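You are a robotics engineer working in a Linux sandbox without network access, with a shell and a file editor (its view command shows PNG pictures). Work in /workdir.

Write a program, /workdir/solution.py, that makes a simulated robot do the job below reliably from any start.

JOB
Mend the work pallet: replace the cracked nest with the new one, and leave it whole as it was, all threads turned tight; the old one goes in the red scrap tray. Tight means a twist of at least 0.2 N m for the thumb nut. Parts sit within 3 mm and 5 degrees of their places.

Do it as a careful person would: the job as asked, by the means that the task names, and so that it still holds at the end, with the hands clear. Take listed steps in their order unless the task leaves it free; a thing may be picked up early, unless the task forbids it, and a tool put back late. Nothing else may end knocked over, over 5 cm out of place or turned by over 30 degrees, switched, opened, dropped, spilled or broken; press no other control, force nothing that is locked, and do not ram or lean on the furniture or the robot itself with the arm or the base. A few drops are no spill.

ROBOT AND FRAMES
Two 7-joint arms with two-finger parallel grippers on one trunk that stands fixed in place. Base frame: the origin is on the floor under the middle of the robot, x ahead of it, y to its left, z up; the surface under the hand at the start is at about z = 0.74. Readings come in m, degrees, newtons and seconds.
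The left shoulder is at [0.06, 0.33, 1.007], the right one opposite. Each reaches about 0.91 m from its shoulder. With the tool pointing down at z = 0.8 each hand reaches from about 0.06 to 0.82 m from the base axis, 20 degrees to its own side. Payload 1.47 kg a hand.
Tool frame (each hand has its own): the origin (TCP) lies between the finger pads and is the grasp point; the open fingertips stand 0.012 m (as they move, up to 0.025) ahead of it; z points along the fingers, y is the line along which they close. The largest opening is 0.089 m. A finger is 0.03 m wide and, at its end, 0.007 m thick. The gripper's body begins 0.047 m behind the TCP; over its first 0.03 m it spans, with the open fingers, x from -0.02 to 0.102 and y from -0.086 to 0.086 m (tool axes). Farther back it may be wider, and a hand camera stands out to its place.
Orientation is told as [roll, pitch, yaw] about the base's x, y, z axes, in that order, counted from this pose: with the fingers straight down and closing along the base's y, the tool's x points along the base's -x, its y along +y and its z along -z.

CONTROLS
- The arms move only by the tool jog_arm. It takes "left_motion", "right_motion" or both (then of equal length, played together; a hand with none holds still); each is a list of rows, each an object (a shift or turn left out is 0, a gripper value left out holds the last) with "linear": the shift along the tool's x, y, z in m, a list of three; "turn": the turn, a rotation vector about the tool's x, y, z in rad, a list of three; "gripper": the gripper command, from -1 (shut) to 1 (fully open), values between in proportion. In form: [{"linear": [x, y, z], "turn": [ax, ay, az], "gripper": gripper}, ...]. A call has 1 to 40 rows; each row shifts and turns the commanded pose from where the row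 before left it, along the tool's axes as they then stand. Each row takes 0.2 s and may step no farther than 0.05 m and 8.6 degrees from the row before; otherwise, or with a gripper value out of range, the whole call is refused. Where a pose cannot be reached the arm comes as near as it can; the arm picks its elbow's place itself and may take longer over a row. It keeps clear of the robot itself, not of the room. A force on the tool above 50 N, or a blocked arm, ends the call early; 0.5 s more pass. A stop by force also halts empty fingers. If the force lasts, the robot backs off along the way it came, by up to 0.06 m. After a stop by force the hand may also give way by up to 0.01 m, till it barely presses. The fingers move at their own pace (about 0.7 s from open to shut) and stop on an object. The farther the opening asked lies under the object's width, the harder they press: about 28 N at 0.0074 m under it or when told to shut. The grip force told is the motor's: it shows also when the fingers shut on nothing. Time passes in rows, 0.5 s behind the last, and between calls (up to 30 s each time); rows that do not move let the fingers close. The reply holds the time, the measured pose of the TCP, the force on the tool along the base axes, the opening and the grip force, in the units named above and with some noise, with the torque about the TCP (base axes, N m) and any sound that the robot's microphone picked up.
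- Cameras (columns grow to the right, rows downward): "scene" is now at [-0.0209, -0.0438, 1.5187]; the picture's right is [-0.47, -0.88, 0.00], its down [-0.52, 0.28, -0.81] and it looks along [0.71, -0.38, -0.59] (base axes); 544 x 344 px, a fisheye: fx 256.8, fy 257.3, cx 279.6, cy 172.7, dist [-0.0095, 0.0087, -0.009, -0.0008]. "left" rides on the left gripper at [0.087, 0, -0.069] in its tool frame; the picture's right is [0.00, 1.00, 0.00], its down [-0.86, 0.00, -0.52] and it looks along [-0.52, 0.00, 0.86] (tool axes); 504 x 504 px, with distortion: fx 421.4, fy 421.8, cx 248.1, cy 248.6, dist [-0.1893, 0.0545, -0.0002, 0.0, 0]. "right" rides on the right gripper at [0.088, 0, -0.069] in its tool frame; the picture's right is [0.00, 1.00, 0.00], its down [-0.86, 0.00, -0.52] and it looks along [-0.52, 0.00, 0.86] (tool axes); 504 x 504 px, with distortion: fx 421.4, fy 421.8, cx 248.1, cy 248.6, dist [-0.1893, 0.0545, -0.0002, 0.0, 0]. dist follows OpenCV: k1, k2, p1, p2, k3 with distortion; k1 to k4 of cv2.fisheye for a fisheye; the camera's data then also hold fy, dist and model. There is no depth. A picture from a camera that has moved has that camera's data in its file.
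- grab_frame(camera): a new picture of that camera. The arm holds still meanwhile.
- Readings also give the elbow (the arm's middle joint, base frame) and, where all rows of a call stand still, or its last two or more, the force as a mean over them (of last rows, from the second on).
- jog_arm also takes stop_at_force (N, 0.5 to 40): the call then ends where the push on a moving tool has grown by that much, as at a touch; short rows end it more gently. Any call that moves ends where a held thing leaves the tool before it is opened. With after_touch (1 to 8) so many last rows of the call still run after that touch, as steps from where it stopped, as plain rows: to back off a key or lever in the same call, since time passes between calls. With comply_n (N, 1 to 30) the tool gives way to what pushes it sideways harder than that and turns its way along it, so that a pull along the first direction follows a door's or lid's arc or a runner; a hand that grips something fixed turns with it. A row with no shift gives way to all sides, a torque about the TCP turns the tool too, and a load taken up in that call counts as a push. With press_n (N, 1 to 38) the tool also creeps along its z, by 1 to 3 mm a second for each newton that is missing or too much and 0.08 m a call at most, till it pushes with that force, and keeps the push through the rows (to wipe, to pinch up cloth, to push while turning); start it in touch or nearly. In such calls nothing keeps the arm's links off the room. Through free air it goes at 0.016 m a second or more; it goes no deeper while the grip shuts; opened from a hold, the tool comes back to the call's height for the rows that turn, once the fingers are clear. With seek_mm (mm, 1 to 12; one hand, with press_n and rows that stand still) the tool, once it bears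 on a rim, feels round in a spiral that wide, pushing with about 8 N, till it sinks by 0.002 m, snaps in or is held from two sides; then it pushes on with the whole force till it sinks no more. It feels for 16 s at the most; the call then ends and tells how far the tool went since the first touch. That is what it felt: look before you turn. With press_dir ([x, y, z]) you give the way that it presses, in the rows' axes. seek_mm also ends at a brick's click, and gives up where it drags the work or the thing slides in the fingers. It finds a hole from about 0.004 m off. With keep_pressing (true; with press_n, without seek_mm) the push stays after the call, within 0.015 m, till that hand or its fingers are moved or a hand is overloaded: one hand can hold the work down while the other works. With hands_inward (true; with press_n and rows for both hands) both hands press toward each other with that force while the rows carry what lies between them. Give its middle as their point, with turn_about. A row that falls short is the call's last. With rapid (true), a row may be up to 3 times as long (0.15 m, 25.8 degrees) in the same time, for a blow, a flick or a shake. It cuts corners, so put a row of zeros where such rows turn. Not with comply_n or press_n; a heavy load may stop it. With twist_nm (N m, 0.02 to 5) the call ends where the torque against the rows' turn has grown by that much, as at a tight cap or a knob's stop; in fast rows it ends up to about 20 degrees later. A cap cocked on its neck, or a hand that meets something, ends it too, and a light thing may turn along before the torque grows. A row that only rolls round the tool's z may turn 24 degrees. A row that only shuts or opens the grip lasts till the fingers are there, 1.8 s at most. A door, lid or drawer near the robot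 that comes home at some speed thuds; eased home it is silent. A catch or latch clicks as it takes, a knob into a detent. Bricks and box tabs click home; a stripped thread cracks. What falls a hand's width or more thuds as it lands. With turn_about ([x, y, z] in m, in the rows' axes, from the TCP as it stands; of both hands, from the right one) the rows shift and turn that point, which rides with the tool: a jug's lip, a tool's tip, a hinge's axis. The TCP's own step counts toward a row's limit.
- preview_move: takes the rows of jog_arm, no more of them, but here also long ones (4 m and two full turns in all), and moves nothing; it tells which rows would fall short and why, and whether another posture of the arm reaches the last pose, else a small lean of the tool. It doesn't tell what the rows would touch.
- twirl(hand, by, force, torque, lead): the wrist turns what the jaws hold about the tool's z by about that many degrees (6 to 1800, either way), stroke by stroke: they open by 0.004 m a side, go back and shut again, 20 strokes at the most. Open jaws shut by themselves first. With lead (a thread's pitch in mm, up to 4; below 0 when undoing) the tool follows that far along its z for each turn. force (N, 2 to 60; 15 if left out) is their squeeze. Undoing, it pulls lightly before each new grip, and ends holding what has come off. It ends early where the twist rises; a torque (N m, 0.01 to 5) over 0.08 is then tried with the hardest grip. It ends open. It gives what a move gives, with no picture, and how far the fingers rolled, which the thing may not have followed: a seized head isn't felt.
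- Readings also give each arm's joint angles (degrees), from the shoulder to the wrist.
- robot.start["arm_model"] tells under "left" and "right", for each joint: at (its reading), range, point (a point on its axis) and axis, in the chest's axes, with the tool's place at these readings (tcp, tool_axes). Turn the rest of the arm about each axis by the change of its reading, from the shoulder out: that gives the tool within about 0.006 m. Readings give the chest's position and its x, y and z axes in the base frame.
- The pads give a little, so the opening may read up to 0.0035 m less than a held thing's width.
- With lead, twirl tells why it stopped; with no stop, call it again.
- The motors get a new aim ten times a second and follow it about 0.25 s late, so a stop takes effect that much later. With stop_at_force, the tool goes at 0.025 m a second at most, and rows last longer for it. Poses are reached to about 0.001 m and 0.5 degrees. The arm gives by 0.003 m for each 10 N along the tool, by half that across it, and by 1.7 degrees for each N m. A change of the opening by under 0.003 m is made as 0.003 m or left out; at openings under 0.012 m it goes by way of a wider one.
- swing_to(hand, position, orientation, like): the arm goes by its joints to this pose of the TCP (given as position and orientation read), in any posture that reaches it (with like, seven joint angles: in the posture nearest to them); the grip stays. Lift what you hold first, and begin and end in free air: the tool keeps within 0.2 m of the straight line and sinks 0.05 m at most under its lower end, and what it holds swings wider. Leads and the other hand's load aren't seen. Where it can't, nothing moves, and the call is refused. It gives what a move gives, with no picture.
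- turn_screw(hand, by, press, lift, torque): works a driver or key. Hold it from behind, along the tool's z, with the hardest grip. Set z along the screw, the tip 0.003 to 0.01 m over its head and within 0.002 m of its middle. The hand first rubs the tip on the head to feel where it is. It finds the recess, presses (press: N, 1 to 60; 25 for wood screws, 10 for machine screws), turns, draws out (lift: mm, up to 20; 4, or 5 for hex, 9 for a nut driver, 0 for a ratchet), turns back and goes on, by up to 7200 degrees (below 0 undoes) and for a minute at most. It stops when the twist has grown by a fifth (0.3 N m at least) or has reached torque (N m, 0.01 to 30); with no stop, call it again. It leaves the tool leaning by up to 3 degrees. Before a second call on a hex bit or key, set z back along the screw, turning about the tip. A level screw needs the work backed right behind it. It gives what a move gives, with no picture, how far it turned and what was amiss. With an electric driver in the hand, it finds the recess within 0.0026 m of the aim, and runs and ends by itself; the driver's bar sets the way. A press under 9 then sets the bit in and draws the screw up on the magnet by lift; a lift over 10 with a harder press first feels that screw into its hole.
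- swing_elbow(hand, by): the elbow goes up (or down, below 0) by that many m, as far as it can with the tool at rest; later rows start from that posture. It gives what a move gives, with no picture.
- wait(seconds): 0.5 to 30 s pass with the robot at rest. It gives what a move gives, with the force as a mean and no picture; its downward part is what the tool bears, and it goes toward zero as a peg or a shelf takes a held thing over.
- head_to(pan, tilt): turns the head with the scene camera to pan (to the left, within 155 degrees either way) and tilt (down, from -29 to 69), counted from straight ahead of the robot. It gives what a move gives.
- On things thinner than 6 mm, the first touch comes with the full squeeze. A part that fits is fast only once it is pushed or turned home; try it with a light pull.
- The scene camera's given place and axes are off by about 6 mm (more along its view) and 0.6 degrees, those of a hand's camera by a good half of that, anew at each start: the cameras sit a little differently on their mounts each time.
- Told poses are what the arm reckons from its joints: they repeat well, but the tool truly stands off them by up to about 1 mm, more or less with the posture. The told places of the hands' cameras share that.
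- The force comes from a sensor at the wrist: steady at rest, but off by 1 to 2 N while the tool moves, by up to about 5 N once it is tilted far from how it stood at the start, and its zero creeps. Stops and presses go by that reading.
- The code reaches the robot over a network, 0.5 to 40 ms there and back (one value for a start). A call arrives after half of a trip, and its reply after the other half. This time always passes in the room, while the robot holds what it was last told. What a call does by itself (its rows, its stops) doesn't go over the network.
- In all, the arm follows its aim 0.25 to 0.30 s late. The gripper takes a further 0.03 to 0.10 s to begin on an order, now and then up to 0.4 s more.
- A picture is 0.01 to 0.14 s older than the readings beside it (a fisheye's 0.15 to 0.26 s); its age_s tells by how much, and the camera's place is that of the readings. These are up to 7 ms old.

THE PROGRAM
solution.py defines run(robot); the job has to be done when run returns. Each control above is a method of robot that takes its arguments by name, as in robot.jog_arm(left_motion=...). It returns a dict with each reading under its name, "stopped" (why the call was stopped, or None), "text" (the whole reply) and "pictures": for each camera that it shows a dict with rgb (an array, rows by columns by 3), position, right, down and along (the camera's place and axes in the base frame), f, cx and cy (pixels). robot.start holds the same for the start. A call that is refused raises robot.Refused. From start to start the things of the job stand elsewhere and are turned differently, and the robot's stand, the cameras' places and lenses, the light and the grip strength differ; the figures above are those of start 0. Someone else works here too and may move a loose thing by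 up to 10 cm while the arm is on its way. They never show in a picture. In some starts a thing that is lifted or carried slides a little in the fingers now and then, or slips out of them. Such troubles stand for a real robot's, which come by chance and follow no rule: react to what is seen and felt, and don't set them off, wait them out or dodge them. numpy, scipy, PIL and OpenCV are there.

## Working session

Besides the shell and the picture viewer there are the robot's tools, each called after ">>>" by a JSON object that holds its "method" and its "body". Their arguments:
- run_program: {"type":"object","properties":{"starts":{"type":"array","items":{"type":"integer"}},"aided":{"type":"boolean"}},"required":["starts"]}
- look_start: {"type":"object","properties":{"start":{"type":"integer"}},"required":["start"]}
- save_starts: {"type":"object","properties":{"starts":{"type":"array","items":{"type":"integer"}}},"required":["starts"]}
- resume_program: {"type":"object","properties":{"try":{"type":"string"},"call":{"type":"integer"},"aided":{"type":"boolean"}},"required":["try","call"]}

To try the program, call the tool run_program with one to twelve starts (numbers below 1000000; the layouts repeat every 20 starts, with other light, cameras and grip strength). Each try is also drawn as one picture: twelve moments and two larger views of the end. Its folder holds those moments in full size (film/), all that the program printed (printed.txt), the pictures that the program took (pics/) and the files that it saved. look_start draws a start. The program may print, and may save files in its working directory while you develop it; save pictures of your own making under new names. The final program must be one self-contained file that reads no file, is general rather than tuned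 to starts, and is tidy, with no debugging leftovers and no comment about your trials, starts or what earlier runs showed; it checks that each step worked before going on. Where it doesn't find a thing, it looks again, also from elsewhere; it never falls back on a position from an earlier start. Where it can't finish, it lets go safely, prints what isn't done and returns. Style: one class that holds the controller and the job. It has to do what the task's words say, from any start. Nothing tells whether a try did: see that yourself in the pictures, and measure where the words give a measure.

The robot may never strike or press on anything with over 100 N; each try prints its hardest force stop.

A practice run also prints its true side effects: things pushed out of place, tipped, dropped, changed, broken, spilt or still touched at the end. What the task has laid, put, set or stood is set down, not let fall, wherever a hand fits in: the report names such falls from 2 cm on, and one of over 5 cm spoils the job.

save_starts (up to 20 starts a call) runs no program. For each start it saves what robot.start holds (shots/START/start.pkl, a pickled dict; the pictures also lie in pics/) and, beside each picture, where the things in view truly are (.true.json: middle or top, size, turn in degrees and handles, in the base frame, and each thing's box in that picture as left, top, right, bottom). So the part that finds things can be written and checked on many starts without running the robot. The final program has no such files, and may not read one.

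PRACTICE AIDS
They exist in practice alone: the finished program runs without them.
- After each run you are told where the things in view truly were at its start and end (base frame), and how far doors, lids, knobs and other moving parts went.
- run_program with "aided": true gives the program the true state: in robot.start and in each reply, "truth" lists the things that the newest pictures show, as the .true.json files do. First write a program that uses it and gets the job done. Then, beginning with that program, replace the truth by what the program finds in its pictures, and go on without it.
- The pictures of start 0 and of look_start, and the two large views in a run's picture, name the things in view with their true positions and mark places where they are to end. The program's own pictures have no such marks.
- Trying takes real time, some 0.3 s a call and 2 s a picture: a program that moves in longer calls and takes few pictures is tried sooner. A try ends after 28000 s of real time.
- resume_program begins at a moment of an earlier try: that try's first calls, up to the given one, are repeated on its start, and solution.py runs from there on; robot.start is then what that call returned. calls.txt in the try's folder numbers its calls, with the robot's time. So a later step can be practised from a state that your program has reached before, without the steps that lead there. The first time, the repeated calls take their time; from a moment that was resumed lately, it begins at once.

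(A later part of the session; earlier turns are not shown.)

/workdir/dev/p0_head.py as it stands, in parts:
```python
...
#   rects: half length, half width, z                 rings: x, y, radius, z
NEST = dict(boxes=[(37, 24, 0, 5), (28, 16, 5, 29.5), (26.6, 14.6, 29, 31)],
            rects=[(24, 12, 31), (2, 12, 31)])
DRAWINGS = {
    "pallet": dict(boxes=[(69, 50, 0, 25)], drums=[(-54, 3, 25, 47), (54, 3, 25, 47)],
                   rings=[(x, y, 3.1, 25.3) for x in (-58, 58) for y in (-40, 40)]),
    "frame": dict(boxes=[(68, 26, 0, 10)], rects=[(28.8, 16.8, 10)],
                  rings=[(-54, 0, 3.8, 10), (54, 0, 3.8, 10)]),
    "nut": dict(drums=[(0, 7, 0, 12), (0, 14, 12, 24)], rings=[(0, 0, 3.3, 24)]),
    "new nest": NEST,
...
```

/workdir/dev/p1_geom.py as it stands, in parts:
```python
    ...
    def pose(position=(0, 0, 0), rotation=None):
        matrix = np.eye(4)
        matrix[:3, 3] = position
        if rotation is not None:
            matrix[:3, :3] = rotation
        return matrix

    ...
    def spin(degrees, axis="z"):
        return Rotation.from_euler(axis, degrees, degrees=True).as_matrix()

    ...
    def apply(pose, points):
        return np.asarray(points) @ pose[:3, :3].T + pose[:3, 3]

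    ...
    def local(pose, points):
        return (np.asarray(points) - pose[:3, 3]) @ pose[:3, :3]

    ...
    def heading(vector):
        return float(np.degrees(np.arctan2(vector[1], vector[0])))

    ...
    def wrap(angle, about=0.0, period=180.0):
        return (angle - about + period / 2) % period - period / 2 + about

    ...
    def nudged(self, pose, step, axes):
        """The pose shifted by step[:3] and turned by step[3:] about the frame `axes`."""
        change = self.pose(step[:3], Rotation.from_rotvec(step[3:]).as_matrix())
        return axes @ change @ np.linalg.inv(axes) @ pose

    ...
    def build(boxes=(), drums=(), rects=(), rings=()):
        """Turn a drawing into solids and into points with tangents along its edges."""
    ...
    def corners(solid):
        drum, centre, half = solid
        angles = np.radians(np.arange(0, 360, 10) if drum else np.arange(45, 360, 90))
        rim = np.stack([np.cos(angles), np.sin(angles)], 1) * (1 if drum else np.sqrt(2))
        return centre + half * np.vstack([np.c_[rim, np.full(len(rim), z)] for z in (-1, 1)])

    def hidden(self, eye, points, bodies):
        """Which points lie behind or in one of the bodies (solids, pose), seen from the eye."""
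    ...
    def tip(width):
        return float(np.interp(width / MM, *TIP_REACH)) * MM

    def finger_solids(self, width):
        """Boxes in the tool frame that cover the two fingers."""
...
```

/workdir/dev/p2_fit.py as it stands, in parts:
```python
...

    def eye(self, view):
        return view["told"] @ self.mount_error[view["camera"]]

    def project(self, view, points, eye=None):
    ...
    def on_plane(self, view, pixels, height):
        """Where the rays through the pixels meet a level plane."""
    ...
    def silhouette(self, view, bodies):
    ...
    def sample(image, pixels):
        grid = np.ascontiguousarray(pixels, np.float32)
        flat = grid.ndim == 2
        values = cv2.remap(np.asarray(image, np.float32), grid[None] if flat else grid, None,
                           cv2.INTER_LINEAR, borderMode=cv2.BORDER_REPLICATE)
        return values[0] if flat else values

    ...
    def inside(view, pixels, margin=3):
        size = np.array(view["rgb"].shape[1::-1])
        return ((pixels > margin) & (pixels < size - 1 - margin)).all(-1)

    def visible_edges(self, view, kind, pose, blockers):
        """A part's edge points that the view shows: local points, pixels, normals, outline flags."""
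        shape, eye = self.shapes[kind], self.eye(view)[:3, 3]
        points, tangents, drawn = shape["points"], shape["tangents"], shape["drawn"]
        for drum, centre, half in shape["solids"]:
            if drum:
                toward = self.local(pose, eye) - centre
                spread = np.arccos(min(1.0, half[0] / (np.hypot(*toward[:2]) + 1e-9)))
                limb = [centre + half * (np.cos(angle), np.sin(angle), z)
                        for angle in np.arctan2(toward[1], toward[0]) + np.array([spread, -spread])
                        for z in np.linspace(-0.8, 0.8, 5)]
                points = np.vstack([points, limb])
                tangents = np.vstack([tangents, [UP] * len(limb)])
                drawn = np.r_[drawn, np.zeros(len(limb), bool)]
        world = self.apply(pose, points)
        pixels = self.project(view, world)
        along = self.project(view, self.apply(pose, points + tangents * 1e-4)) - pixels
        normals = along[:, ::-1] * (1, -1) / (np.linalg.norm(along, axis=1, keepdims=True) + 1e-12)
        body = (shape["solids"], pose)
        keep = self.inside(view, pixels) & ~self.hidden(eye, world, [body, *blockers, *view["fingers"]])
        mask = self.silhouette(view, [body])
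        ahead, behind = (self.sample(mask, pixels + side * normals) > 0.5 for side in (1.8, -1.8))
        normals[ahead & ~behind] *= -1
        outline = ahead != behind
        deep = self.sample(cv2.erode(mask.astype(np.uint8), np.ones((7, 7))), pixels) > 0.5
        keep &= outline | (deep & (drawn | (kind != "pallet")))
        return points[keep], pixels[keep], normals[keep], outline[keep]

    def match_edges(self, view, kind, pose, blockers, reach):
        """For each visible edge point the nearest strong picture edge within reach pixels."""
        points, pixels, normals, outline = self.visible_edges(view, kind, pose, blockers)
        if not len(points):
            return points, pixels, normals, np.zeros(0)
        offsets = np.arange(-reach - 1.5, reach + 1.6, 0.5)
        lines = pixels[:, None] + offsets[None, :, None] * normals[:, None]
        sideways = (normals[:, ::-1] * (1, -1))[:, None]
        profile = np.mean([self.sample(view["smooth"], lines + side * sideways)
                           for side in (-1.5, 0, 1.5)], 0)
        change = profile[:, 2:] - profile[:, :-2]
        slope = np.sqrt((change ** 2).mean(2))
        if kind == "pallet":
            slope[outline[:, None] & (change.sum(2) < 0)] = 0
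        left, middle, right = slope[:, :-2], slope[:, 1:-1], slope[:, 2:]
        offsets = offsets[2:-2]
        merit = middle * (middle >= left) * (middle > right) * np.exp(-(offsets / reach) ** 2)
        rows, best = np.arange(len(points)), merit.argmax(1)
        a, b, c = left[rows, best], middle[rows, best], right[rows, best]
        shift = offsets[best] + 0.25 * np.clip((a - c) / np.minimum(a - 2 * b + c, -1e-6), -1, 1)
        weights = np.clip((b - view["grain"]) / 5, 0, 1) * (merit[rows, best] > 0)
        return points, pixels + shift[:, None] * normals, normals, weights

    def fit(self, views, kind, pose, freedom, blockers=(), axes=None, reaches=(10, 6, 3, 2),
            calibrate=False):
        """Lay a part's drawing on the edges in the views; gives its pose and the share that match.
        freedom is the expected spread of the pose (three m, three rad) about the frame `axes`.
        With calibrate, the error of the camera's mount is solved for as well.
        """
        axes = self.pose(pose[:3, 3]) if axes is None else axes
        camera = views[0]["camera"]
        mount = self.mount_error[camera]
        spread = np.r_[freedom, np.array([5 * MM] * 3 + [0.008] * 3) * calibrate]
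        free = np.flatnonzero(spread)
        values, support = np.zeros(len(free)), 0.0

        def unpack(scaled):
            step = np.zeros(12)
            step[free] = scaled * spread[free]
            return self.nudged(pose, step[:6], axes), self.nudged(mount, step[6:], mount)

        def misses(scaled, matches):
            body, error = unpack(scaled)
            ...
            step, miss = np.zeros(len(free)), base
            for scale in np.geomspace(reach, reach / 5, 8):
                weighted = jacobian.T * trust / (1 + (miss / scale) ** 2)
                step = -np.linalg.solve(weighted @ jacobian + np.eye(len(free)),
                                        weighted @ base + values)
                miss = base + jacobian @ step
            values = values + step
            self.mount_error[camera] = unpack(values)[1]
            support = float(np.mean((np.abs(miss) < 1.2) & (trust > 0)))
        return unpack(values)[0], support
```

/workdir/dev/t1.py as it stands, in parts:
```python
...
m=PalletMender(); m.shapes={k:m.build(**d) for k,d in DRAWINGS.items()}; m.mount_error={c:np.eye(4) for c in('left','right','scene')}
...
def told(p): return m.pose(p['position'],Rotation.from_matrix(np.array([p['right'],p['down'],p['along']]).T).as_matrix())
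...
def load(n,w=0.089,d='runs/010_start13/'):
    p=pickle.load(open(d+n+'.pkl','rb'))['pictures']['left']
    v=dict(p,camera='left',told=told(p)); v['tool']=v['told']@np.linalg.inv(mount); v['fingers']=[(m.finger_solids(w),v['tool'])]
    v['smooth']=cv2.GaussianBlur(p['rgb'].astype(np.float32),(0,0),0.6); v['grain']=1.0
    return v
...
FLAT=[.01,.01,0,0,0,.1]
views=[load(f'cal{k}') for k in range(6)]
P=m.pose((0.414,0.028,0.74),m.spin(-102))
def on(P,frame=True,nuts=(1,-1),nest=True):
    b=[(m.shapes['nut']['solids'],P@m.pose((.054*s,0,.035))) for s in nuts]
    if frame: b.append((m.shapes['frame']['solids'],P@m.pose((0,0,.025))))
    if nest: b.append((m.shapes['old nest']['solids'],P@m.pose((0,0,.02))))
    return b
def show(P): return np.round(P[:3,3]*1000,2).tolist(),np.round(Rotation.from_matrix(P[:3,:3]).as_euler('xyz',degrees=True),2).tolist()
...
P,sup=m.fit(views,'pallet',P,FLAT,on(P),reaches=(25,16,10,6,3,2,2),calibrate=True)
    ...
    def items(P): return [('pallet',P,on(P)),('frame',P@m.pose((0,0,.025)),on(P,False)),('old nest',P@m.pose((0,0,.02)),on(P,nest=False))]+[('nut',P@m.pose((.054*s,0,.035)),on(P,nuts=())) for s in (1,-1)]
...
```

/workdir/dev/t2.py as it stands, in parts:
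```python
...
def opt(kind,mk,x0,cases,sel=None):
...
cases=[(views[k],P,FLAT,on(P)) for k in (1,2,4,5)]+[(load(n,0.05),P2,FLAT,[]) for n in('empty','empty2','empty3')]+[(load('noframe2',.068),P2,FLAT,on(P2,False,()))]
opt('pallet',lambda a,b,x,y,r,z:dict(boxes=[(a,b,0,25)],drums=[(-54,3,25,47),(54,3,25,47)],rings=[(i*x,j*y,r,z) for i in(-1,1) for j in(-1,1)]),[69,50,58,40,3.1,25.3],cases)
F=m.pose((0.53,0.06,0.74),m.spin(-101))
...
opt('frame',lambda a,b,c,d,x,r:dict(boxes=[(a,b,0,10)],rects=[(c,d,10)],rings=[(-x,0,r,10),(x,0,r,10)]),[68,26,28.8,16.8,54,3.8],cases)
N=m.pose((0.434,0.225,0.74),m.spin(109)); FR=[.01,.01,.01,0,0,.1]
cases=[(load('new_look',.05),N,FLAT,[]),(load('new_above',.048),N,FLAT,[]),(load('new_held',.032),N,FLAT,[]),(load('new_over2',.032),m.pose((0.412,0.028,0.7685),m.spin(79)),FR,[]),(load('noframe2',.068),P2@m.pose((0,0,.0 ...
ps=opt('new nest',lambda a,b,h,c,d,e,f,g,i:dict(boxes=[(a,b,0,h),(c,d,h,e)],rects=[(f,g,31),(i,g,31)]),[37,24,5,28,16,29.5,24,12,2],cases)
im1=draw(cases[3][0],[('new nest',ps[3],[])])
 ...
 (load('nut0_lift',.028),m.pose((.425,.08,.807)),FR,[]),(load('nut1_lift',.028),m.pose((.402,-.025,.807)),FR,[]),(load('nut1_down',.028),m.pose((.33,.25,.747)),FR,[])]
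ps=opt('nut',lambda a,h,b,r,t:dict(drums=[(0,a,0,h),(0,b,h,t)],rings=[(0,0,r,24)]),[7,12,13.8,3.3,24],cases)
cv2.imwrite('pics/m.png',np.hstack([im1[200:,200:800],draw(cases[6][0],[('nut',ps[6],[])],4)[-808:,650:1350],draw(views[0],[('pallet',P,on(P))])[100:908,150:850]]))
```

View /workdir/pics/m.png

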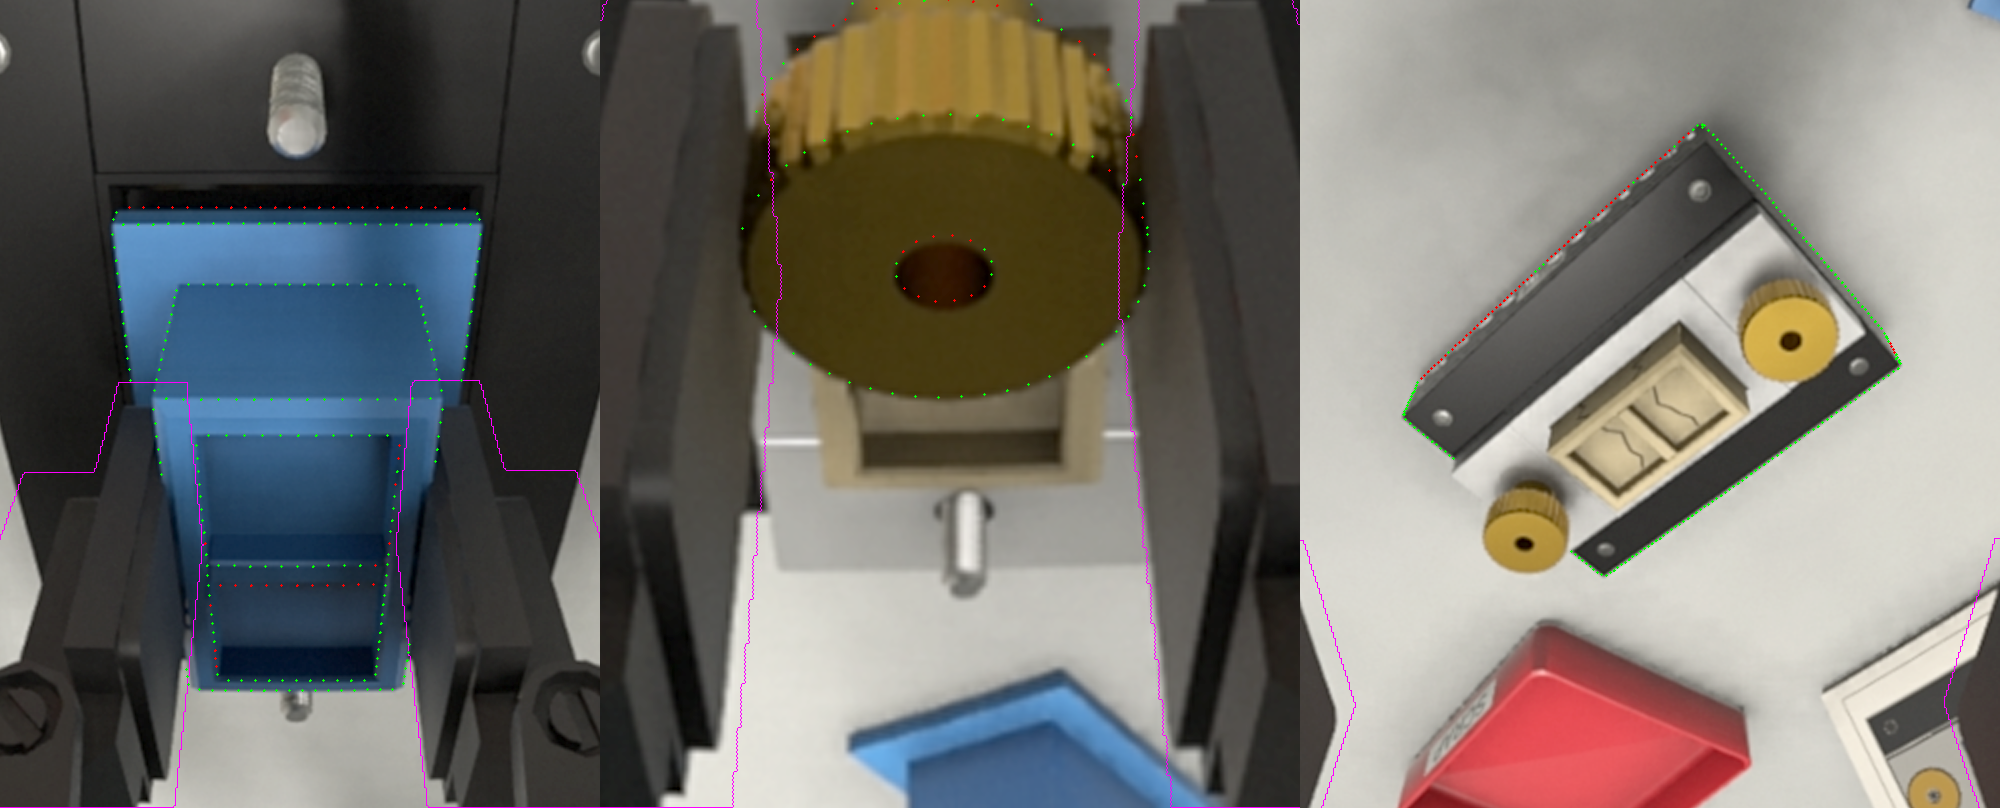

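```bash
cd /workdir && python3 - <<'E'
s=open('dev/t2.py').read()
a=s.index("opt('pallet'"); b=s.index("N=m.pose")
s=s[:a]+"opt('pallet',lambda x,y,r:dict(boxes=[(69,50,0,25)],drums=[(-54,3,25,47),(54,3,25,47)],rings=[(i*x,j*y,r,25.1) for i in(-1,1) for j in(-1,1)]),[58,40,3.1],cases)\n"+s[b:]
s=s.replace("lambda a,b,h,c,d,e,f,g,i:dict(boxes=[(a,b,0,h),(c,d,h,e)],rects=[(f,g,31),(i,g,31)]),[37,24,5,28,16,29.5,24,12,2]","lambda l,h,e,f,g,i,j,k:dict(boxes=[(37,24,l,h),(28,16,h,e)],rects=[(f,g,31),(i,g,j),(28-k,16-k,31)]),[0,5,29.5,24,11.8,2,30.3,1.5]")
s=s.replace("lambda a,h,b,r,t:dict(drums=[(0,a,0,h),(0,b,h,t)],rings=[(0,0,r,24)]),[7,12,13.8,3.3,24]","lambda a,h,b,t,c,r:dict(drums=[(0,a,0,h),(0,b,h,t),(0,c,t-1,24)],rings=[(0,0,r,24)]),[7.5,12.6,13.7,23.2,13.1,3.2]")
open('dev/t2.py','w').write(s)
E
python3 dev/t2.py | grep -v "^    (\[41[1-4].*740.0"; python3 -c "
import numpy as np
a=np.radians(-102.33); print(np.array([414.09,27.98])+54*np.array([[-1],[1]])*[np.cos(a),np.sin(a)])"
```

```text
pallet [58.4 40.2  3.1] -0.7272938851361009
pallet [58.3 40.2  3.1] -0.7336740551440424
pallet [58.3 40.3  3.1] -0.7335661383054337
new nest [ 0.6  4.7 29.8 23.9 11.5  2.1 29.5  1.4] -0.5955956830280041
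new nest [ 0.6  4.8 29.9 23.8 11.5  1.3 28.7  1.4] -0.6364157610882254
new nest [ 0.7  4.9 30.  23.8 11.5  0.5 27.9  1.4] -0.6418739217378683
    ([434.32, 225.22, 740.0], [0.0, 0.0, 109.35])
    ([434.37, 224.8, 740.0], [0.0, 0.0, 109.4])
    ([433.39, 225.36, 740.0], [0.0, 0.0, 108.99])
    ([412.19, 28.15, 769.0], [0.0, 0.0, 78.98])
    ([412.05, 28.17, 760.0], [0.0, 0.0, -100.95])
    ([411.99, 28.33, 760.0], [0.0, 0.0, -101.09])
nut [ 8.1 12.6 13.8 23.1 13.1  3.2] -0.7280339391632898
nut [ 8.1 12.7 13.9 23.1 13.1  3.2] -0.7626926065010221
nut [ 8.2 12.8 13.9 23.1 13.1  3.2] -0.7668576130383344
    ([331.64, 170.68, 740.0], [0.0, 0.0, -0.0])
    ([331.3, 251.82, 740.0], [0.0, 0.0, -0.0])
    ([426.33, 81.34, 775.0], [0.0, 0.0, -102.33])
    ([426.19, 80.04, 775.0], [0.0, 0.0, -102.33])
    ([404.18, -26.33, 775.0], [0.0, 0.0, -102.33])
    ([426.33, 81.85, 807.47], [0.0, 0.0, 0.0])
    ([402.75, -24.53, 808.03], [0.0, 0.0, 0.0])
    ([331.27, 250.88, 748.02], [0.0, 0.0, 0.0])
[[425.62126459  80.7344305 ]
 [402.55873541 -24.7744305 ]]
```

```bash
cd /workdir && python3 - <<'E'
s=open('dev/p0_head.py').read()
s=s.replace("""NEST = dict(boxes=[(37, 24, 0, 5), (28, 16, 5, 29.5), (26.6, 14.6, 29, 31)],
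            rects=[(24, 12, 31), (2, 12, 31)])""","""NEST = dict(boxes=[(37, 24, 0.5, 5), (28, 16, 5, 30)], rects=[(23.7, 11.6, 31)])""")
s=s.replace("(x, y, 3.1, 25.3) for x in (-58, 58) for y in (-40, 40)","(x, y, 3.1, 25.5) for x in (-58, 58) for y in (-40, 40)")
s=s.replace("dict(drums=[(0, 7, 0, 12), (0, 14, 12, 24)], rings=[(0, 0, 3.3, 24)])","dict(drums=[(0, 8.1, 0, 12.7), (0, 13.9, 12.7, 23.1), (0, 13.1, 22, 24)],\n                rings=[(0, 0, 3.2, 24)])")
open('dev/p0_head.py','w').write(s)
E
cat > dev/t3.py <<'E'
exec(open('dev/t1.py').read().split("if __name__")[0])
print(show(P),sup,show(m.mount_error['left']))
FR=[.01,.01,.01,0,0,.1]
vs=views[1:]+[load('nut0_above',.04),load('nut0_at',.04)]
for fs in (1.0,):
    for s in(-1,1):
        Q,sup=m.fit(vs,'nut',P@m.pose((.054*s,0,.035)),FR,on(P,nuts=()),reaches=(4,2,2)); print('nut',show(np.linalg.inv(P)@Q),sup)
    Q,sup=m.fit(vs,'frame',P@m.pose((0,0,.025)),FR,on(P,False),reaches=(4,2,2)); print('frame',show(np.linalg.inv(P)@Q),sup)
    Q,sup=m.fit(vs,'old nest',P@m.pose((0,0,.02)),FR,on(P,nest=False),reaches=(4,2,2)); print('nest',show(np.linalg.inv(P)@Q),sup)
    for v in vs:
        Q,sup=m.fit([v],'pallet',P,FR,on(P),reaches=(4,2,2)); print('pal',show(np.linalg.inv(P)@Q),sup)
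        pts,found,n,w=m.match_edges(v,'pallet',P,on(P),2); r=((found-m.project(v,m.apply(P,pts)))*n).sum(1)
        print('    resid top',np.median(r[abs(pts[:,2]-.025)<1e-5]).round(2),'bottom',np.median(r[pts[:,2]<1e-5]).round(2))
for fs in (0.98,0.99,1,1.01,1.02):
    vv=[dict(v,f=v['f']*fs,fy=v['fy']*fs) for v in vs]
    Q,sup=m.fit(vv,'pallet',P,FLAT,on(P),reaches=(10,6,3,2,2),calibrate=True); 
    N,s2=m.fit(vv,'nut',Q@m.pose((-.054,0,.035)),FR,on(P,nuts=()),reaches=(4,2,2))
    print(fs,show(Q),round(sup,3),show(m.mount_error['left']),show(np.linalg.inv(Q)@N)[0])
E
python3 dev/t3.py 2>/dev/null
```

```text
([414.09, 27.98, 740.0], [0.0, 0.0, -102.31]) 0.8789263278126784 ([-0.39, -1.07, 5.1], [-0.09, 0.17, 0.18])
nut ([-54.06, 0.26, 35.66], [0.0, 0.0, 0.03]) 0.9049360146252285
nut ([54.05, 0.16, 35.65], [0.0, 0.0, 0.02]) 0.9034965034965035
frame ([0.06, 0.11, 25.5], [0.0, 0.0, -0.03]) 0.9433741973146527
nest ([0.09, 0.21, 19.94], [0.0, 0.0, -0.06]) 0.8571428571428571
pal ([-0.2, -0.09, -0.04], [0.0, 0.0, 0.04]) 0.8812949640287769
    resid top -0.3 bottom -1.95
pal ([-0.02, 0.22, -0.18], [0.0, 0.0, 0.06]) 0.7644787644787645
    resid top -0.04 bottom -2.48
pal ([-0.4, 0.06, -0.7], [0.0, 0.0, 0.0]) 0.9966996699669967
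    resid top -0.22 bottom -0.36
pal ([0.06, -0.24, -0.06], [0.0, 0.0, -0.06]) 0.9088235294117647
    resid top 0.27 bottom -0.34
pal ([0.06, 0.11, 0.12], [0.0, 0.0, 0.01]) 0.9858156028368794
    resid top -0.05 bottom 0.19
pal ([-0.02, 0.41, 0.38], [0.0, 0.0, -0.01]) 0.9069767441860465
    resid top 0.2 bottom nan
pal ([0.91, 1.72, -1.49], [0.0, 0.0, 0.08]) 0.8543689320388349
    resid top 0.64 bottom -1.25
0.98 ([414.06, 27.93, 740.0], [0.0, 0.0, -102.61]) 0.898 ([0.02, -1.53, 9.24], [-0.17, 0.06, 0.45]) [-54.31, 0.16, 35.05]
0.99 ([414.08, 27.91, 740.0], [0.0, 0.0, -102.59]) 0.884 ([0.1, -1.42, 7.2], [-0.15, 0.04, 0.41]) [-54.25, 0.14, 35.24]
1 ([414.1, 27.92, 740.0], [0.0, 0.0, -102.56]) 0.89 ([0.19, -1.42, 5.21], [-0.16, 0.01, 0.38]) [-54.21, 0.14, 35.37]
1.01 ([414.13, 27.93, 740.0], [0.0, 0.0, -102.56]) 0.863 ([0.17, -1.77, 3.22], [-0.26, 0.01, 0.38]) [-54.19, 0.12, 35.4]
1.02 ([414.19, 27.98, 740.0], [0.0, 0.0, -102.6]) 0.786 ([0.14, -2.32, 1.33], [-0.43, 0.0, 0.41]) [-54.14, 0.09, 35.38]
```

```bash
cd /workdir && cat > dev/t4.py <<'E'
exec(open('dev/t1.py').read().split("FLAT=")[0])
import json
stats={}
def add(v,bodies):
    rgb=cv2.GaussianBlur(v['rgb'].astype(np.float32),(0,0),0.8)+4
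    L=rgb.mean(2); sat=(rgb.max(2)-rgb.min(2))/rgb.max(2)
    ok=(L>np.median(L))&(sat<0.3)&(rgb.max(2)<256); w=np.median(rgb[ok]/L[ok,None],0); c=np.log(rgb/w)
    a=c[...,0]-c[...,1]; b=c[...,1]-c[...,2]
    f=m.silhouette(v,v['fingers']); allm=f.copy()
    for kind,solids,P in bodies:
        k=m.silhouette(v,[(solids,P)]); allm|=k
        k=cv2.erode((k&~f).astype(np.uint8),np.ones((3,3) if v['camera']=='scene' else (9,9)))>0
        if k.sum()>8 and kind: stats.setdefault((kind,v['camera']=='scene'),[]).append(np.r_[np.percentile(a[k],[10,50,90]),np.percentile(b[k],[10,50,90])])
for i in range(20):
    s=pickle.load(open(f'shots/{i}/start.pkl','rb'))
    for cam in('left','right','scene'):
        p=s['pictures'][cam]; v=dict(p,camera=cam,told=told(p),fingers=[])
        if cam!='scene': v['fingers']=[(m.finger_solids(.089),m.pose(s[cam+'_position'],FINGERS_DOWN))]
        B=[]
        for o in json.load(open(f'shots/{i}/pics/000_{cam}.true.json'))['things']:
            k={'new nest':'new nest','cracked nest':'old nest','thumb nut':'nut','red scrap tray':'tray'}.get(o['name'])
            if k and 'centre' in o:
                sol=m.shapes[k]['solids']
                if k=='old nest': sol=[(False,np.array([0,0,.026]),np.array([.028,.016,.005]))]
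                B.append((k,sol,m.pose([*o['centre'][:2],o['foot_top_z'][0]],m.spin(o['yaw']))))
            if o['name'].startswith('number'): B.append(('table',[(False,np.array([0,0,0]),np.array([.015,.1,.001]))],m.pose([o['centre'][0]-.1,o['centre'][1],.74])))
        add(v,B)
np.set_printoptions(precision=2,suppress=True)
for k,x in sorted(stats.items()):
    x=np.array(x); print(k,len(x),'\n  p5 ',np.percentile(x,5,0),'\n  med',np.median(x,0),'\n  p95',np.percentile(x,95,0))
E
python3 dev/t4.py
```

```text
('new nest', False) 27 
  p5  [-0.73 -0.62 -0.52 -0.53 -0.46 -0.42] 
  med [-0.62 -0.49 -0.35 -0.49 -0.41 -0.37] 
  p95 [-0.46 -0.24 -0.17 -0.42 -0.29 -0.24]
('new nest', True) 20 
  p5  [-0.72 -0.57 -0.31 -0.51 -0.46 -0.32] 
  med [-0.66 -0.53 -0.1  -0.49 -0.43 -0.13] 
  p95 [-0.59 -0.39 -0.01 -0.47 -0.38 -0.02]
('nut', False) 48 
  p5  [0.01 0.01 0.07 0.04 0.16 0.39] 
  med [0.19 0.24 0.26 0.68 0.99 1.06] 
  p95 [0.25 0.26 0.28 0.95 1.05 1.16]
('nut', True) 40 
  p5  [ 0.01  0.05  0.2  -0.    0.05  0.59] 
  med [0.04 0.16 0.25 0.05 0.4  0.94] 
  p95 [0.13 0.22 0.27 0.26 0.71 1.08]
('old nest', False) 30 
  p5  [0.03 0.1  0.1  0.06 0.22 0.25] 
  med [0.09 0.1  0.12 0.22 0.24 0.28] 
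  p95 [0.1  0.11 0.13 0.24 0.26 0.33]
('old nest', True) 20 
  p5  [ 0.02  0.08  0.1  -0.    0.18  0.24] 
  med [0.05 0.1  0.11 0.09 0.24 0.26] 
  p95 [0.09 0.11 0.12 0.17 0.25 0.27]
('table', False) 20 
  p5  [-0.01 -0.    0.   -0.01 -0.    0.  ] 
  med [-0.   -0.    0.   -0.01 -0.    0.  ] 
  p95 [-0.    0.    0.01 -0.    0.    0.01]
('table', True) 20 
  p5  [-0.03 -0.    0.   -0.03 -0.    0.  ] 
  med [-0.01 -0.    0.   -0.01 -0.    0.  ] 
  p95 [-0.    0.    0.01 -0.    0.    0.01]
('tray', False) 21 
  p5  [ 0.36  0.61  1.26 -0.24 -0.09 -0.06] 
  med [ 0.51  0.84  1.69 -0.19 -0.05 -0.03] 
  p95 [ 0.84  1.15  1.79 -0.11 -0.04 -0.02]
('tray', True) 20 
  p5  [ 0.06  1.02  1.29 -0.17 -0.12 -0.03] 
  med [ 0.23  1.07  1.35 -0.14 -0.09 -0.01] 
  p95 [ 0.62  1.24  1.42 -0.12 -0.07  0.  ]
```

```bash
cd /workdir && cat > dev/p0_head.py <<'E'
"""Mend the work pallet: swap the cracked nest for the new one and clamp it down again."""
import cv2
import numpy as np
from scipy import ndimage
from scipy.spatial.transform import Rotation

MM = 0.001
UP = np.array([0.0, 0.0, 1.0])
FINGERS_DOWN = np.diag([-1.0, 1.0, -1.0])
SIDES = {"left": 1, "right": -1}
TABLE_HEIGHT = 0.74
FULL_OPENING = 0.089
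# How far the fingertips stand ahead of the TCP at an opening, both in mm.
TIP_REACH = ([0, 28, 36, 52, 70, 89], [24.1, 25.0, 24.7, 22.6, 18.6, 12.2])

PALLET, FRAME, TRAY = "pallet", "clamp frame", "scrap tray"
OLD_NEST, NEW_NEST = "cracked nest", "new nest"
NUTS = ("first thumb nut", "second thumb nut")

# Drawings of the parts in mm, origin in the middle of the foot, x along the long side.
#   boxes: half length, half width, from z, to z      drums: x, radius, from z, to z
#   rects: half length, half width, z                 rings: x, y, radius, z
NEST_DRAWING = dict(boxes=[(37, 24, 0.5, 5), (28, 16, 5, 30)], rects=[(23.7, 11.6, 31)])
NUT_DRAWING = dict(drums=[(0, 8.1, 0, 12.7), (0, 13.9, 12.7, 23.1), (0, 13.1, 22, 24)],
                   rings=[(0, 0, 3.2, 24)])
DRAWINGS = {
    PALLET: dict(boxes=[(69, 50, 0, 25)], drums=[(-54, 3, 25, 47), (54, 3, 25, 47)],
                 rings=[(x, y, 3.1, 25.5) for x in (-58, 58) for y in (-40, 40)]),
    FRAME: dict(boxes=[(68, 26, 0, 10)], rects=[(28.8, 16.8, 10)],
                rings=[(-54, 0, 3.9, 10), (54, 0, 3.9, 10)]),
    TRAY: dict(boxes=[(75, 60, 0, 30)]),
    OLD_NEST: NEST_DRAWING, NEW_NEST: NEST_DRAWING, NUTS[0]: NUT_DRAWING, NUTS[1]: NUT_DRAWING,
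}
# Where each part sits on the pallet (x, z), and the pallet's highest point that it passes, in mm.
SEATS = {OLD_NEST: (0, 20, 25), NEW_NEST: (0, 20, 25), FRAME: (0, 25.4, 51),
         NUTS[0]: (-54, 35.4, 47), NUTS[1]: (54, 35.4, 47)}
# The width at which each part is held, and the fingertips' height over its foot, in mm.
GRIPS = {OLD_NEST: (32, 11), NEW_NEST: (32, 11), FRAME: (52, 1.6),
         NUTS[0]: (28, 12), NUTS[1]: (28, 12)}

PITCH = 1 * MM
THREAD_LENGTH = 6 * MM
TWIST_NEEDED = 0.2
TWIST_AIMED = 0.29
TRIES = 5


class PalletMender:
    """The controller (geometry, vision, motion) and the job itself."""

    def __init__(self, robot):
        self.robot = robot
        self.reading = dict(robot.start)
        self.shapes = {name: self.build(**drawing) for name, drawing in DRAWINGS.items()}
        self.hand = "left"
        self.aim = {hand: self.tool(hand) for hand in SIDES}
        self.mount = {hand: np.linalg.inv(self.tool(hand))
                      @ self.told_pose(robot.start["pictures"][hand]) for hand in SIDES}
        self.mount_error = {camera: np.eye(4) for camera in (*SIDES, "scene")}
        self.felt_table = {}        # hand: the table's height as that arm reckons it
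        self.loose = {}             # part: pose in the base frame
        self.mounted = {}           # part: pose on the pallet
        self.held = None
        self.in_hand = None         # the held part's pose in the tool frame
        self.sight_bias = None      # from the held part's fitted pose to its true one
        self.free_grid = self.free_room = None

E
python3 - <<'E'
s=open('/workdir/dev/p2_fit.py').read()
s=s.replace('kind','name').replace('"pallet"','PALLET')
s=s.replace("""        weights = np.clip((b - view["grain"]) / 5, 0, 1) * (merit[rows, best] > 0)
""","""        weights = np.clip((b - view["grain"]) / 5, 0, 1) * (merit[rows, best] > 0)
        weights[points[:, 2] < MM] *= 0.3       # contact shadows blur the foot
""")
s=s.replace("""    def eye(self, view):""",'''    def told_pose(self, picture):
        axes = np.array([picture["right"], picture["down"], picture["along"]], float).T
        return self.pose(picture["position"], Rotation.from_matrix(axes).as_matrix())

    def snap(self, camera=None):
        """A new picture with its camera's data, its colour masks and the fingers in it."""
        camera = camera or self.hand
        picture = self.robot.grab_frame(camera=camera)["pictures"][camera]
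        view = dict(picture, camera=camera, told=self.told_pose(picture), fingers=[])
        view["tool"] = self.tool()
        if camera in SIDES:
            view["tool"] = view["told"] @ np.linalg.inv(self.mount[camera])
            view["fingers"] = [(self.finger_solids(self.width), view["tool"])]
        smooth = cv2.GaussianBlur(np.asarray(picture["rgb"], np.float32), (0, 0), 0.6)
        view["smooth"] = smooth
        view["grain"] = 0.5 + 2 * float(np.median(np.abs(np.diff(smooth, axis=1))))
        rgb = cv2.GaussianBlur(smooth, (0, 0), 0.6) + 4
        light = rgb.mean(2)
        plain = (light >= np.median(light)) & (np.ptp(rgb, axis=2) < 0.3 * rgb.max(2))
        white = np.median(rgb[plain], 0) if plain.any() else np.full(3, light.max())
        red, green, blue = np.moveaxis(np.log(rgb / white), 2, 0)
        warm, yellow = red - green, green - blue
        view["light"] = light / white.mean()
        lit = view["light"] > 0.12
        brass = lit & (yellow > 0.45) & (warm < 0.6)
        view["colour"] = {
            NEW_NEST: lit & (warm + yellow < -0.35) & (yellow < -0.12),
            OLD_NEST: lit & (np.abs(yellow - 0.28) < 0.16) & (np.abs(warm - 0.2) < 0.17),
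            TRAY: lit & (warm > 0.38) & (yellow < 0.2),
            PALLET: view["light"] < 0.6, NUTS[0]: brass, NUTS[1]: brass}
        return view

    def eye(self, view):''')
s=s.replace("""            support = float(np.mean((np.abs(miss) < 1.2) & (trust > 0)))
        return unpack(values)[0], support
""",'''        normals = np.vstack([match[2] for match in matches])
        return unpack(values)[0], self.support((np.abs(miss) < 1.3) & (trust > 0), normals)

    @staticmethod
    def support(matched, normals):
        """The share of matched edge points, marked down where one direction has few of them."""
        angles = np.arctan2(normals[:, 1], normals[:, 0])
        main = np.angle(np.exp(2j * angles[matched]).sum()) / 2
        across = np.abs(np.sin(angles - main)) > 0.7
        return float(np.sqrt(matched.mean() * matched[across].sum() / max(across.sum(), 10)))
''')
s=s.replace("values, support = np.zeros(len(free)), 0.0","values = np.zeros(len(free))")
open('/workdir/dev/p2_fit.py','w').write(s)
E
cat > dev/p3_find.py <<'E'
    # ----------------------------------------------------------- finding things

    def seat(self, name, lift=0.0):
        return self.pose((SEATS[name][0] * MM, 0, SEATS[name][1] * MM + lift))

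    def place(self, name):
        if name == self.held:
            return self.tool() @ self.in_hand
        if name in self.mounted:
            return self.loose[PALLET] @ self.mounted[name]
        return self.loose[name]

    def middle(self, name, pose=None):
        pose = self.place(name) if pose is None else pose
        return self.apply(pose, UP * self.shapes[name]["height"] / 2)

    def others(self, name, pose=None):
        """All other parts as bodies; with a pose for the pallet, its parts ride along."""
        pallet = pose if name == PALLET and pose is not None else self.loose.get(PALLET)
        return [(self.shapes[other]["solids"],
                 pallet @ self.mounted[other] if other in self.mounted else self.place(other))
                for other in (*self.loose, *self.mounted, self.held) if other not in (name, None)]

    def top_view(self, view, image, centre, half, step):
        """The image laid on the level plane through centre: cell places, values, visibility."""
        ticks = np.arange(-half, half + step / 2, step)
        x, y = np.meshgrid(ticks, ticks)
        grid = np.stack([x, y, 0 * x], -1) + centre
        pixels = self.project(view, grid)
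        covered = self.sample(self.silhouette(view, view["fingers"]), pixels) > 0
        return grid, self.sample(image, pixels), self.inside(view, pixels) & ~covered

    def pattern_guesses(self, view, name, foot):
        """Likely poses of the pallet (dark strips, light round them) or of the frame (edges)."""
        overview = view["camera"] == "scene"
        step, half = (4 * MM, 0.6) if overview else (2 * MM, 0.3)
        top = foot + DRAWINGS[name]["boxes"][0][3] * MM
        centre = self.on_plane(view, (view["cx"], view["cy"]), top)[0]
        blurred = cv2.GaussianBlur(view["light"], (0, 0), 0.3 if overview else 1.0)
        grid, light, seen = self.top_view(view, blurred, centre, half, step)
        if name == PALLET:
            layers = [np.clip((0.55 - light) * 6, -1, 1) * seen]
        else:
            slope = np.gradient(np.log(light + 0.05), axis=1) \
                + 1j * np.gradient(np.log(light + 0.05), axis=0)
            grain = slope ** 2 / (np.abs(slope) ** 2 + 0.025 ** 2) * seen
            layers = [grain.real, grain.imag]
        ticks = np.arange(-round(0.1 / step), round(0.1 / step) + 1) * step / MM
        x, y = np.meshgrid(ticks, ticks)
        turns, scores = np.arange(0, 180, 4), []
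        for turn in np.radians(turns):
            u = np.abs(x * np.cos(turn) + y * np.sin(turn))
            v = np.abs(y * np.cos(turn) - x * np.sin(turn))
            scores.append(sum(cv2.filter2D(np.float32(layer), -1, np.float32(kernel),
                                           borderType=cv2.BORDER_CONSTANT)
                              for layer, kernel in zip(layers, self.pattern(name, u, v, turn))))
        best, which = np.max(scores, 0), np.argmax(scores, 0)
        peaks = np.argwhere((best == ndimage.maximum_filter(best, 9)) & (best > 0.2))
        peaks = sorted(map(tuple, peaks), key=lambda cell: -best[cell])[:4]
        return [self.pose((*grid[cell][:2], foot), self.spin(turns[which[cell]])) for cell in peaks]

    @staticmethod
    def pattern(name, u, v, turn):
        """The kernels for pattern_guesses; u and v are mm from the part's middle."""
        length, width = DRAWINGS[name]["boxes"][0][:2]
        if name == PALLET:
            beyond = np.maximum(u - length, v - width)
            strips, rim = (beyond < 0) & (v > width - 20), (beyond > 2) & (beyond < 16)
            return [strips / strips.sum() / 2 - rim / rim.sum() / 2]
        lines = 0
        for a, b in ((length, width), DRAWINGS[name]["rects"][0][:2]):
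            lines = lines + np.exp(-((u - a) / 2) ** 2) * (v < b) \
                - np.exp(-((v - b) / 2) ** 2) * (u < a) * b / a
        lines = lines / np.abs(lines).sum()
        return [lines * np.cos(2 * turn), lines * np.sin(2 * turn)]

    def blob_guesses(self, view, name, foot):
        """Likely poses of a coloured part: those whose outline covers a patch of its colour."""
        shape = self.shapes[name]
        covered = self.silhouette(view, view["fingers"])
        mask = ndimage.binary_closing(view["colour"][name] & ~covered)
        labels, _ = ndimage.label(ndimage.binary_opening(ndimage.binary_fill_holes(mask)))
        rated = []
        for label in 1 + np.argsort(-np.bincount(labels.ravel())[1:])[:12]:
            blob = labels == label
            level = foot + shape["height"] / 2
            centre = self.on_plane(view, np.argwhere(blob).mean(0)[::-1], level)[0]
            for turn in [0] if name in NUTS else range(0, 180, 10):
                pose = self.pose((*centre[:2], foot), self.spin(turn))
                drawn = self.silhouette(view, [(shape["solids"], pose)]) & ~covered
                if not 0.25 * drawn.sum() < blob.sum() < 2.5 * drawn.sum():
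                    break
                pose[:3, 3] += centre - self.on_plane(view, np.argwhere(drawn).mean(0)[::-1], level)[0]
                drawn = self.silhouette(view, [(shape["solids"], pose)]) & ~covered
                rated.append(((drawn & blob).sum() / (drawn | blob).sum(), pose))
        return [pose for overlap, pose in sorted(rated, key=lambda pair: -pair[0])[:4]
                if overlap > 0.3]

    def guesses(self, view, name):
        finder = self.pattern_guesses if name in (PALLET, FRAME) else self.blob_guesses
        return finder(view, name, self.table)

    def rate(self, view, name, guess, freedom=None, **options):
        """Fit a part near a guess; gives the pose and a rating from its edges and its colour."""
        if freedom is None:
            freedom = (0.01, 0.01, 0 if self.hand in self.felt_table else 0.005,
                       0, 0, 0 if name in NUTS else 0.2)
        options.setdefault("reaches", (18, 10, 6, 3, 2))
        pose, rating = self.fit([view], name, guess, freedom, self.others(name, guess), **options)
        if name in view["colour"]:
            rows, columns = np.nonzero(self.silhouette(view, [(self.shapes[name]["solids"], pose)]))
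            if len(rows) < 50:
                return pose, 0.0
            level = pose[2, 3] + self.shapes[name]["solids"][0][2][2] * 2 if name == PALLET \
                else self.middle(name, pose)[2] + 0.3 * self.shapes[name]["height"]
            rows, columns = rows[::7], columns[::7]
            points = self.on_plane(view, np.c_[columns, rows], level)
            bare = ~self.hidden(self.eye(view)[:3, 3], points,
                                self.others(name, pose) + view["fingers"])
            share = view["colour"][name][rows, columns][bare].sum() / max(bare.sum(), 1)
            rating = share if name == TRAY else rating * min(1.0, share / 0.6)
        return pose, rating

    def spot(self, view, name):
        """Find a part in a view, where it was or elsewhere, and note its place."""
        if name in self.mounted:
            if not self.spot(view, PALLET):
                return False
            freedom = (0.3 * MM, 0.3 * MM, 5 * MM, 0, 0, 0) if name in NUTS else None
            pose, rating = self.rate(view, name, self.place(name), freedom, reaches=(8, 5, 3, 2))
            if rating > 0.45:
                self.mounted[name] = np.linalg.inv(self.loose[PALLET]) @ pose
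            return rating > 0.45
        rated = [self.rate(view, name, self.loose[name])]
        if rated[0][1] < 0.75 or name == TRAY:
            rated += [self.rate(view, name, guess) for guess in self.guesses(view, name)]
        for pose, rating in sorted(rated, key=lambda pair: -pair[1]):
            if rating > 0.55 and not self.is_twin(name, pose):
                self.loose[name] = pose
                return True
        return False

    def is_twin(self, name, pose):
        return name in NUTS and any(
            np.linalg.norm((self.middle(other) - self.middle(name, pose))[:2])
            < (0.05 if other in self.mounted else 0.02) for other in NUTS if other != name)

    def look(self, target, distance, yaw):
        """A picture of the target from that far, with the fingers pointing down."""
        tool = self.pose(rotation=self.spin(yaw) @ FINGERS_DOWN)
        tool[:3, 3] = target - self.apply(tool @ self.mount[self.hand], UP * distance)
        self.travel(tool)
        return self.snap()

    def places_to_look(self, name):
        """Targets and distances: the last known place, round it, then what the head camera shows."""
        last = np.r_[self.middle(name)[:2], self.table + 0.02]
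        yield last, 0.24
        yield last, 0.38
        self.rest()
        for guess in self.guesses(self.snap("scene"), name):
            yield guess[:3, 3] + 0.02 * UP, 0.38
        for shift in ((-0.12, 0), (0, 0.18), (0, -0.18), (-0.12, 0.2), (-0.12, -0.2)):
            yield last + (*shift, 0), 0.38

    def locate(self, name):
        """Search for a part with the empty hand's camera till it is seen from close by."""
        for target, distance in self.places_to_look(name):
            if not 0.2 < self.stretch(self.hand, target) < 0.72:
                continue
            if self.spot(self.look(target, distance, 0), name):
                if distance < 0.3 and np.linalg.norm((self.middle(name) - target)[:2]) < 0.03:
                    return
                if self.spot(self.look(self.middle(name), 0.24, 0), name):
                    return
        raise RuntimeError(f"the {name} was not found")

    def clearance(self, view, centre, half):
        """For cells of the table round centre, the distance to anything that isn't bare table."""
        step = 4 * MM
        blurred = cv2.GaussianBlur(view["light"], (0, 0), 0.5 if view["camera"] == "scene" else 2)
        grid, light, seen = self.top_view(view, blurred, np.r_[centre[:2], self.table], half, step)
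        level = np.log(light + 0.05)
        detail = np.abs(ndimage.gaussian_filter(level, 0.7) - ndimage.gaussian_filter(level, 1.8))
        busy, _ = ndimage.label((detail > 0.025) | (light < 0.35) | ~seen, np.ones((3, 3)))
        busy = (busy > 0) & (np.bincount(busy.ravel())[busy] > 8)
        return grid, ndimage.distance_transform_edt(np.pad(~busy, 1))[1:-1, 1:-1] * step

    def map_table(self, view):
        """Note the bare stretch of table that the pallet stands on."""
        centre = self.middle(PALLET)
        grid, room = self.clearance(view, centre, 0.44)
        areas, _ = ndimage.label(room > 0.014)
        near = areas[(np.linalg.norm((grid - centre)[..., :2], axis=-1) < 0.12) & (areas > 0)]
        if not len(near):
            raise RuntimeError("no bare table is seen round the pallet")
        cells = (areas == np.bincount(near).argmax())[::2, ::2]
        self.free_grid, self.free_room = grid[::2, ::2][cells], room[::2, ::2][cells]

    def gap_to(self, bodies, points):
        """The distance from each point to the nearest of the bodies."""
        return np.min([np.linalg.norm(np.maximum(np.abs(self.local(pose, points) - centre) - half, 0),
                                      axis=-1) for solids, pose in bodies for _, centre, half in solids], 0)

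    def free_spot(self, name):
        """The handiest place on the bare table with room for the part and the fingers."""
        room = np.minimum(self.free_room, self.gap_to(self.others(name), self.free_grid) + 0.015)
        room = room - (0.068 if name == FRAME else 0.045)
        stretch = self.stretch(self.hand, self.free_grid)
        cost = np.linalg.norm(self.free_grid - self.middle(PALLET), axis=1) + 0.2 * stretch \
            + 6 * np.maximum(0.03 - room, 0)
        cost[(room < 0) | (stretch < 0.28) | (stretch > 0.62)] = np.inf
        if not np.isfinite(cost).any():
            raise RuntimeError(f"there is no room on the table for the {name}")
        return np.r_[self.free_grid[cost.argmin(), :2], self.table]

    def rule_out(self, spot):
        distance = np.linalg.norm((self.free_grid - spot)[:, :2], axis=1)
        self.free_room = np.minimum(self.free_room, distance + 0.01)

E
cat > dev/p4_move.py <<'E'
    # ------------------------------------------------------------------- motion

    @property
    def width(self):
        return self.reading[f"{self.hand}_gripper_width"]

    @property
    def table(self):
        return self.felt_table.get(self.hand, TABLE_HEIGHT)

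    def tool(self, hand=None):
        hand = hand or self.hand
        turn = Rotation.from_euler("xyz", self.reading[f"{hand}_orientation"], degrees=True)
        return self.pose(self.reading[f"{hand}_position"], turn.as_matrix() @ FINGERS_DOWN)

    def stretch(self, hand, points):
        """The level distance from a shoulder."""
        shoulder = np.array(self.robot.start["arm_model"][hand]["point"][0]) \
            @ np.array(self.reading["chest axes"]) + self.reading["chest position"]
        return np.linalg.norm((points - shoulder)[..., :2], axis=-1)

    def handy(self, yaw):
        """The yaw or its opposite, whichever suits the wrist."""
        return self.wrap(yaw, 45 * SIDES[self.hand])

    def work_yaw(self):
        """The yaw at which the fingers close across the pallet."""
        return self.handy(self.heading(self.loose[PALLET][:, 0]))

    def raised(self, pose, by):
        return self.pose(UP * by) @ pose

    @staticmethod
    def opening(width):
        return {"gripper": float(np.clip(2 * width / FULL_OPENING - 1, -1, 1))}

    @staticmethod
    def roll(degrees, pace=23.0):
        """Rows that turn the tool about its own axis, anticlockwise as seen from above."""
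        count = int(np.ceil(abs(degrees) / pace))
        return [{"turn": [0.0, 0.0, float(-np.radians(degrees) / count)]} for _ in range(count)]

    @staticmethod
    def rows_between(start, end, step, count=1):
        shift = end[:3, 3] - start[:3, 3]
        turn = Rotation.from_matrix(start[:3, :3].T @ end[:3, :3]).as_rotvec()
        count = int(np.ceil(max(count, np.linalg.norm(shift) / step, np.linalg.norm(turn) / 0.145)))
        axes = [start[:3, :3] @ Rotation.from_rotvec(turn * row / count).as_matrix()
                for row in range(count)]
        return [{"linear": (shift / count @ now).tolist(), "turn": (turn / count).tolist()}
                for now in axes]

    def jog(self, rows, **options):
        """Play rows with the working hand; tells whether they were stopped early."""
        stopped = None
        for first in range(0, len(rows), 40):
            reply = self.robot.jog_arm(**{f"{self.hand}_motion": rows[first:first + 40]}, **options)
            self.reading.update(reply)
            stopped = reply["stopped"]
            if stopped:
                break
        aim, tool = self.aim[self.hand], self.tool()
        for row in rows:
            aim = self.nudged(aim, np.r_[row.get("linear", [0] * 3), row.get("turn", [0] * 3)], aim)
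        error = np.linalg.inv(aim) @ tool
        error = np.r_[error[:3, 3], Rotation.from_matrix(error[:3, :3]).as_rotvec()]
        astray = np.linalg.norm(error[:3]) > 4 * MM or np.linalg.norm(error[3:]) > 0.04
        if stopped or astray or "press_n" in options:
            aim = tool
        elif rows[-1] == {} and np.linalg.norm(self.reading[f"{self.hand}_contact_force"]) < 3:
            aim = self.nudged(aim, 0.4 * error, aim)
        self.aim[self.hand] = aim
        if self.held and self.width < 0.01:
            name = self.held
            self.loose[name], self.held = self.pose((*tool[:2, 3], self.table)), None
            raise RuntimeError(f"the {name} slipped out of the fingers")
        return bool(stopped)

    def move(self, *path, step=0.04):
        """Go through free air along straight lines and come to rest."""
        rows = []
        for start, end in zip((self.aim[self.hand], *path), path):
            rows += self.rows_between(start, end, min(step, 0.025) if self.held else step)
        stopped = self.jog(rows + [{}])
        error = np.linalg.inv(path[-1]) @ self.tool()
        if stopped or np.linalg.norm(error[:3, 3]) > 6 * MM \
                or Rotation.from_matrix(error[:3, :3]).magnitude() > 0.06:
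            raise RuntimeError(f"the {self.hand} hand did not get to {path[-1][:3, 3].round(3)}")

    def feel(self, target, force, step=0.003):
        """Go slowly toward a pose; tells whether something was touched."""
        return self.jog(self.rows_between(self.aim[self.hand], target, step), stop_at_force=force)

    def grip(self, width):
        self.jog([self.opening(width)])

    def wrench(self):
        """The upward force and the twist about the vertical on the resting tool."""
        self.jog([{}, {"linear": [0.0, 0.0, 0.0]}])
        force = self.reading.get(f"{self.hand}_mean force", self.reading[f"{self.hand}_contact_force"])
        return force[2], self.reading[f"{self.hand}_moment"][2]

    def safe_height(self):
        """The TCP's height at which the fingers and their load clear all parts."""
        top = max(self.apply(pose, self.corners(solid))[:, 2].max()
                  for solids, pose in self.others(self.held) for solid in solids)
        below = 0.03
        if self.held:
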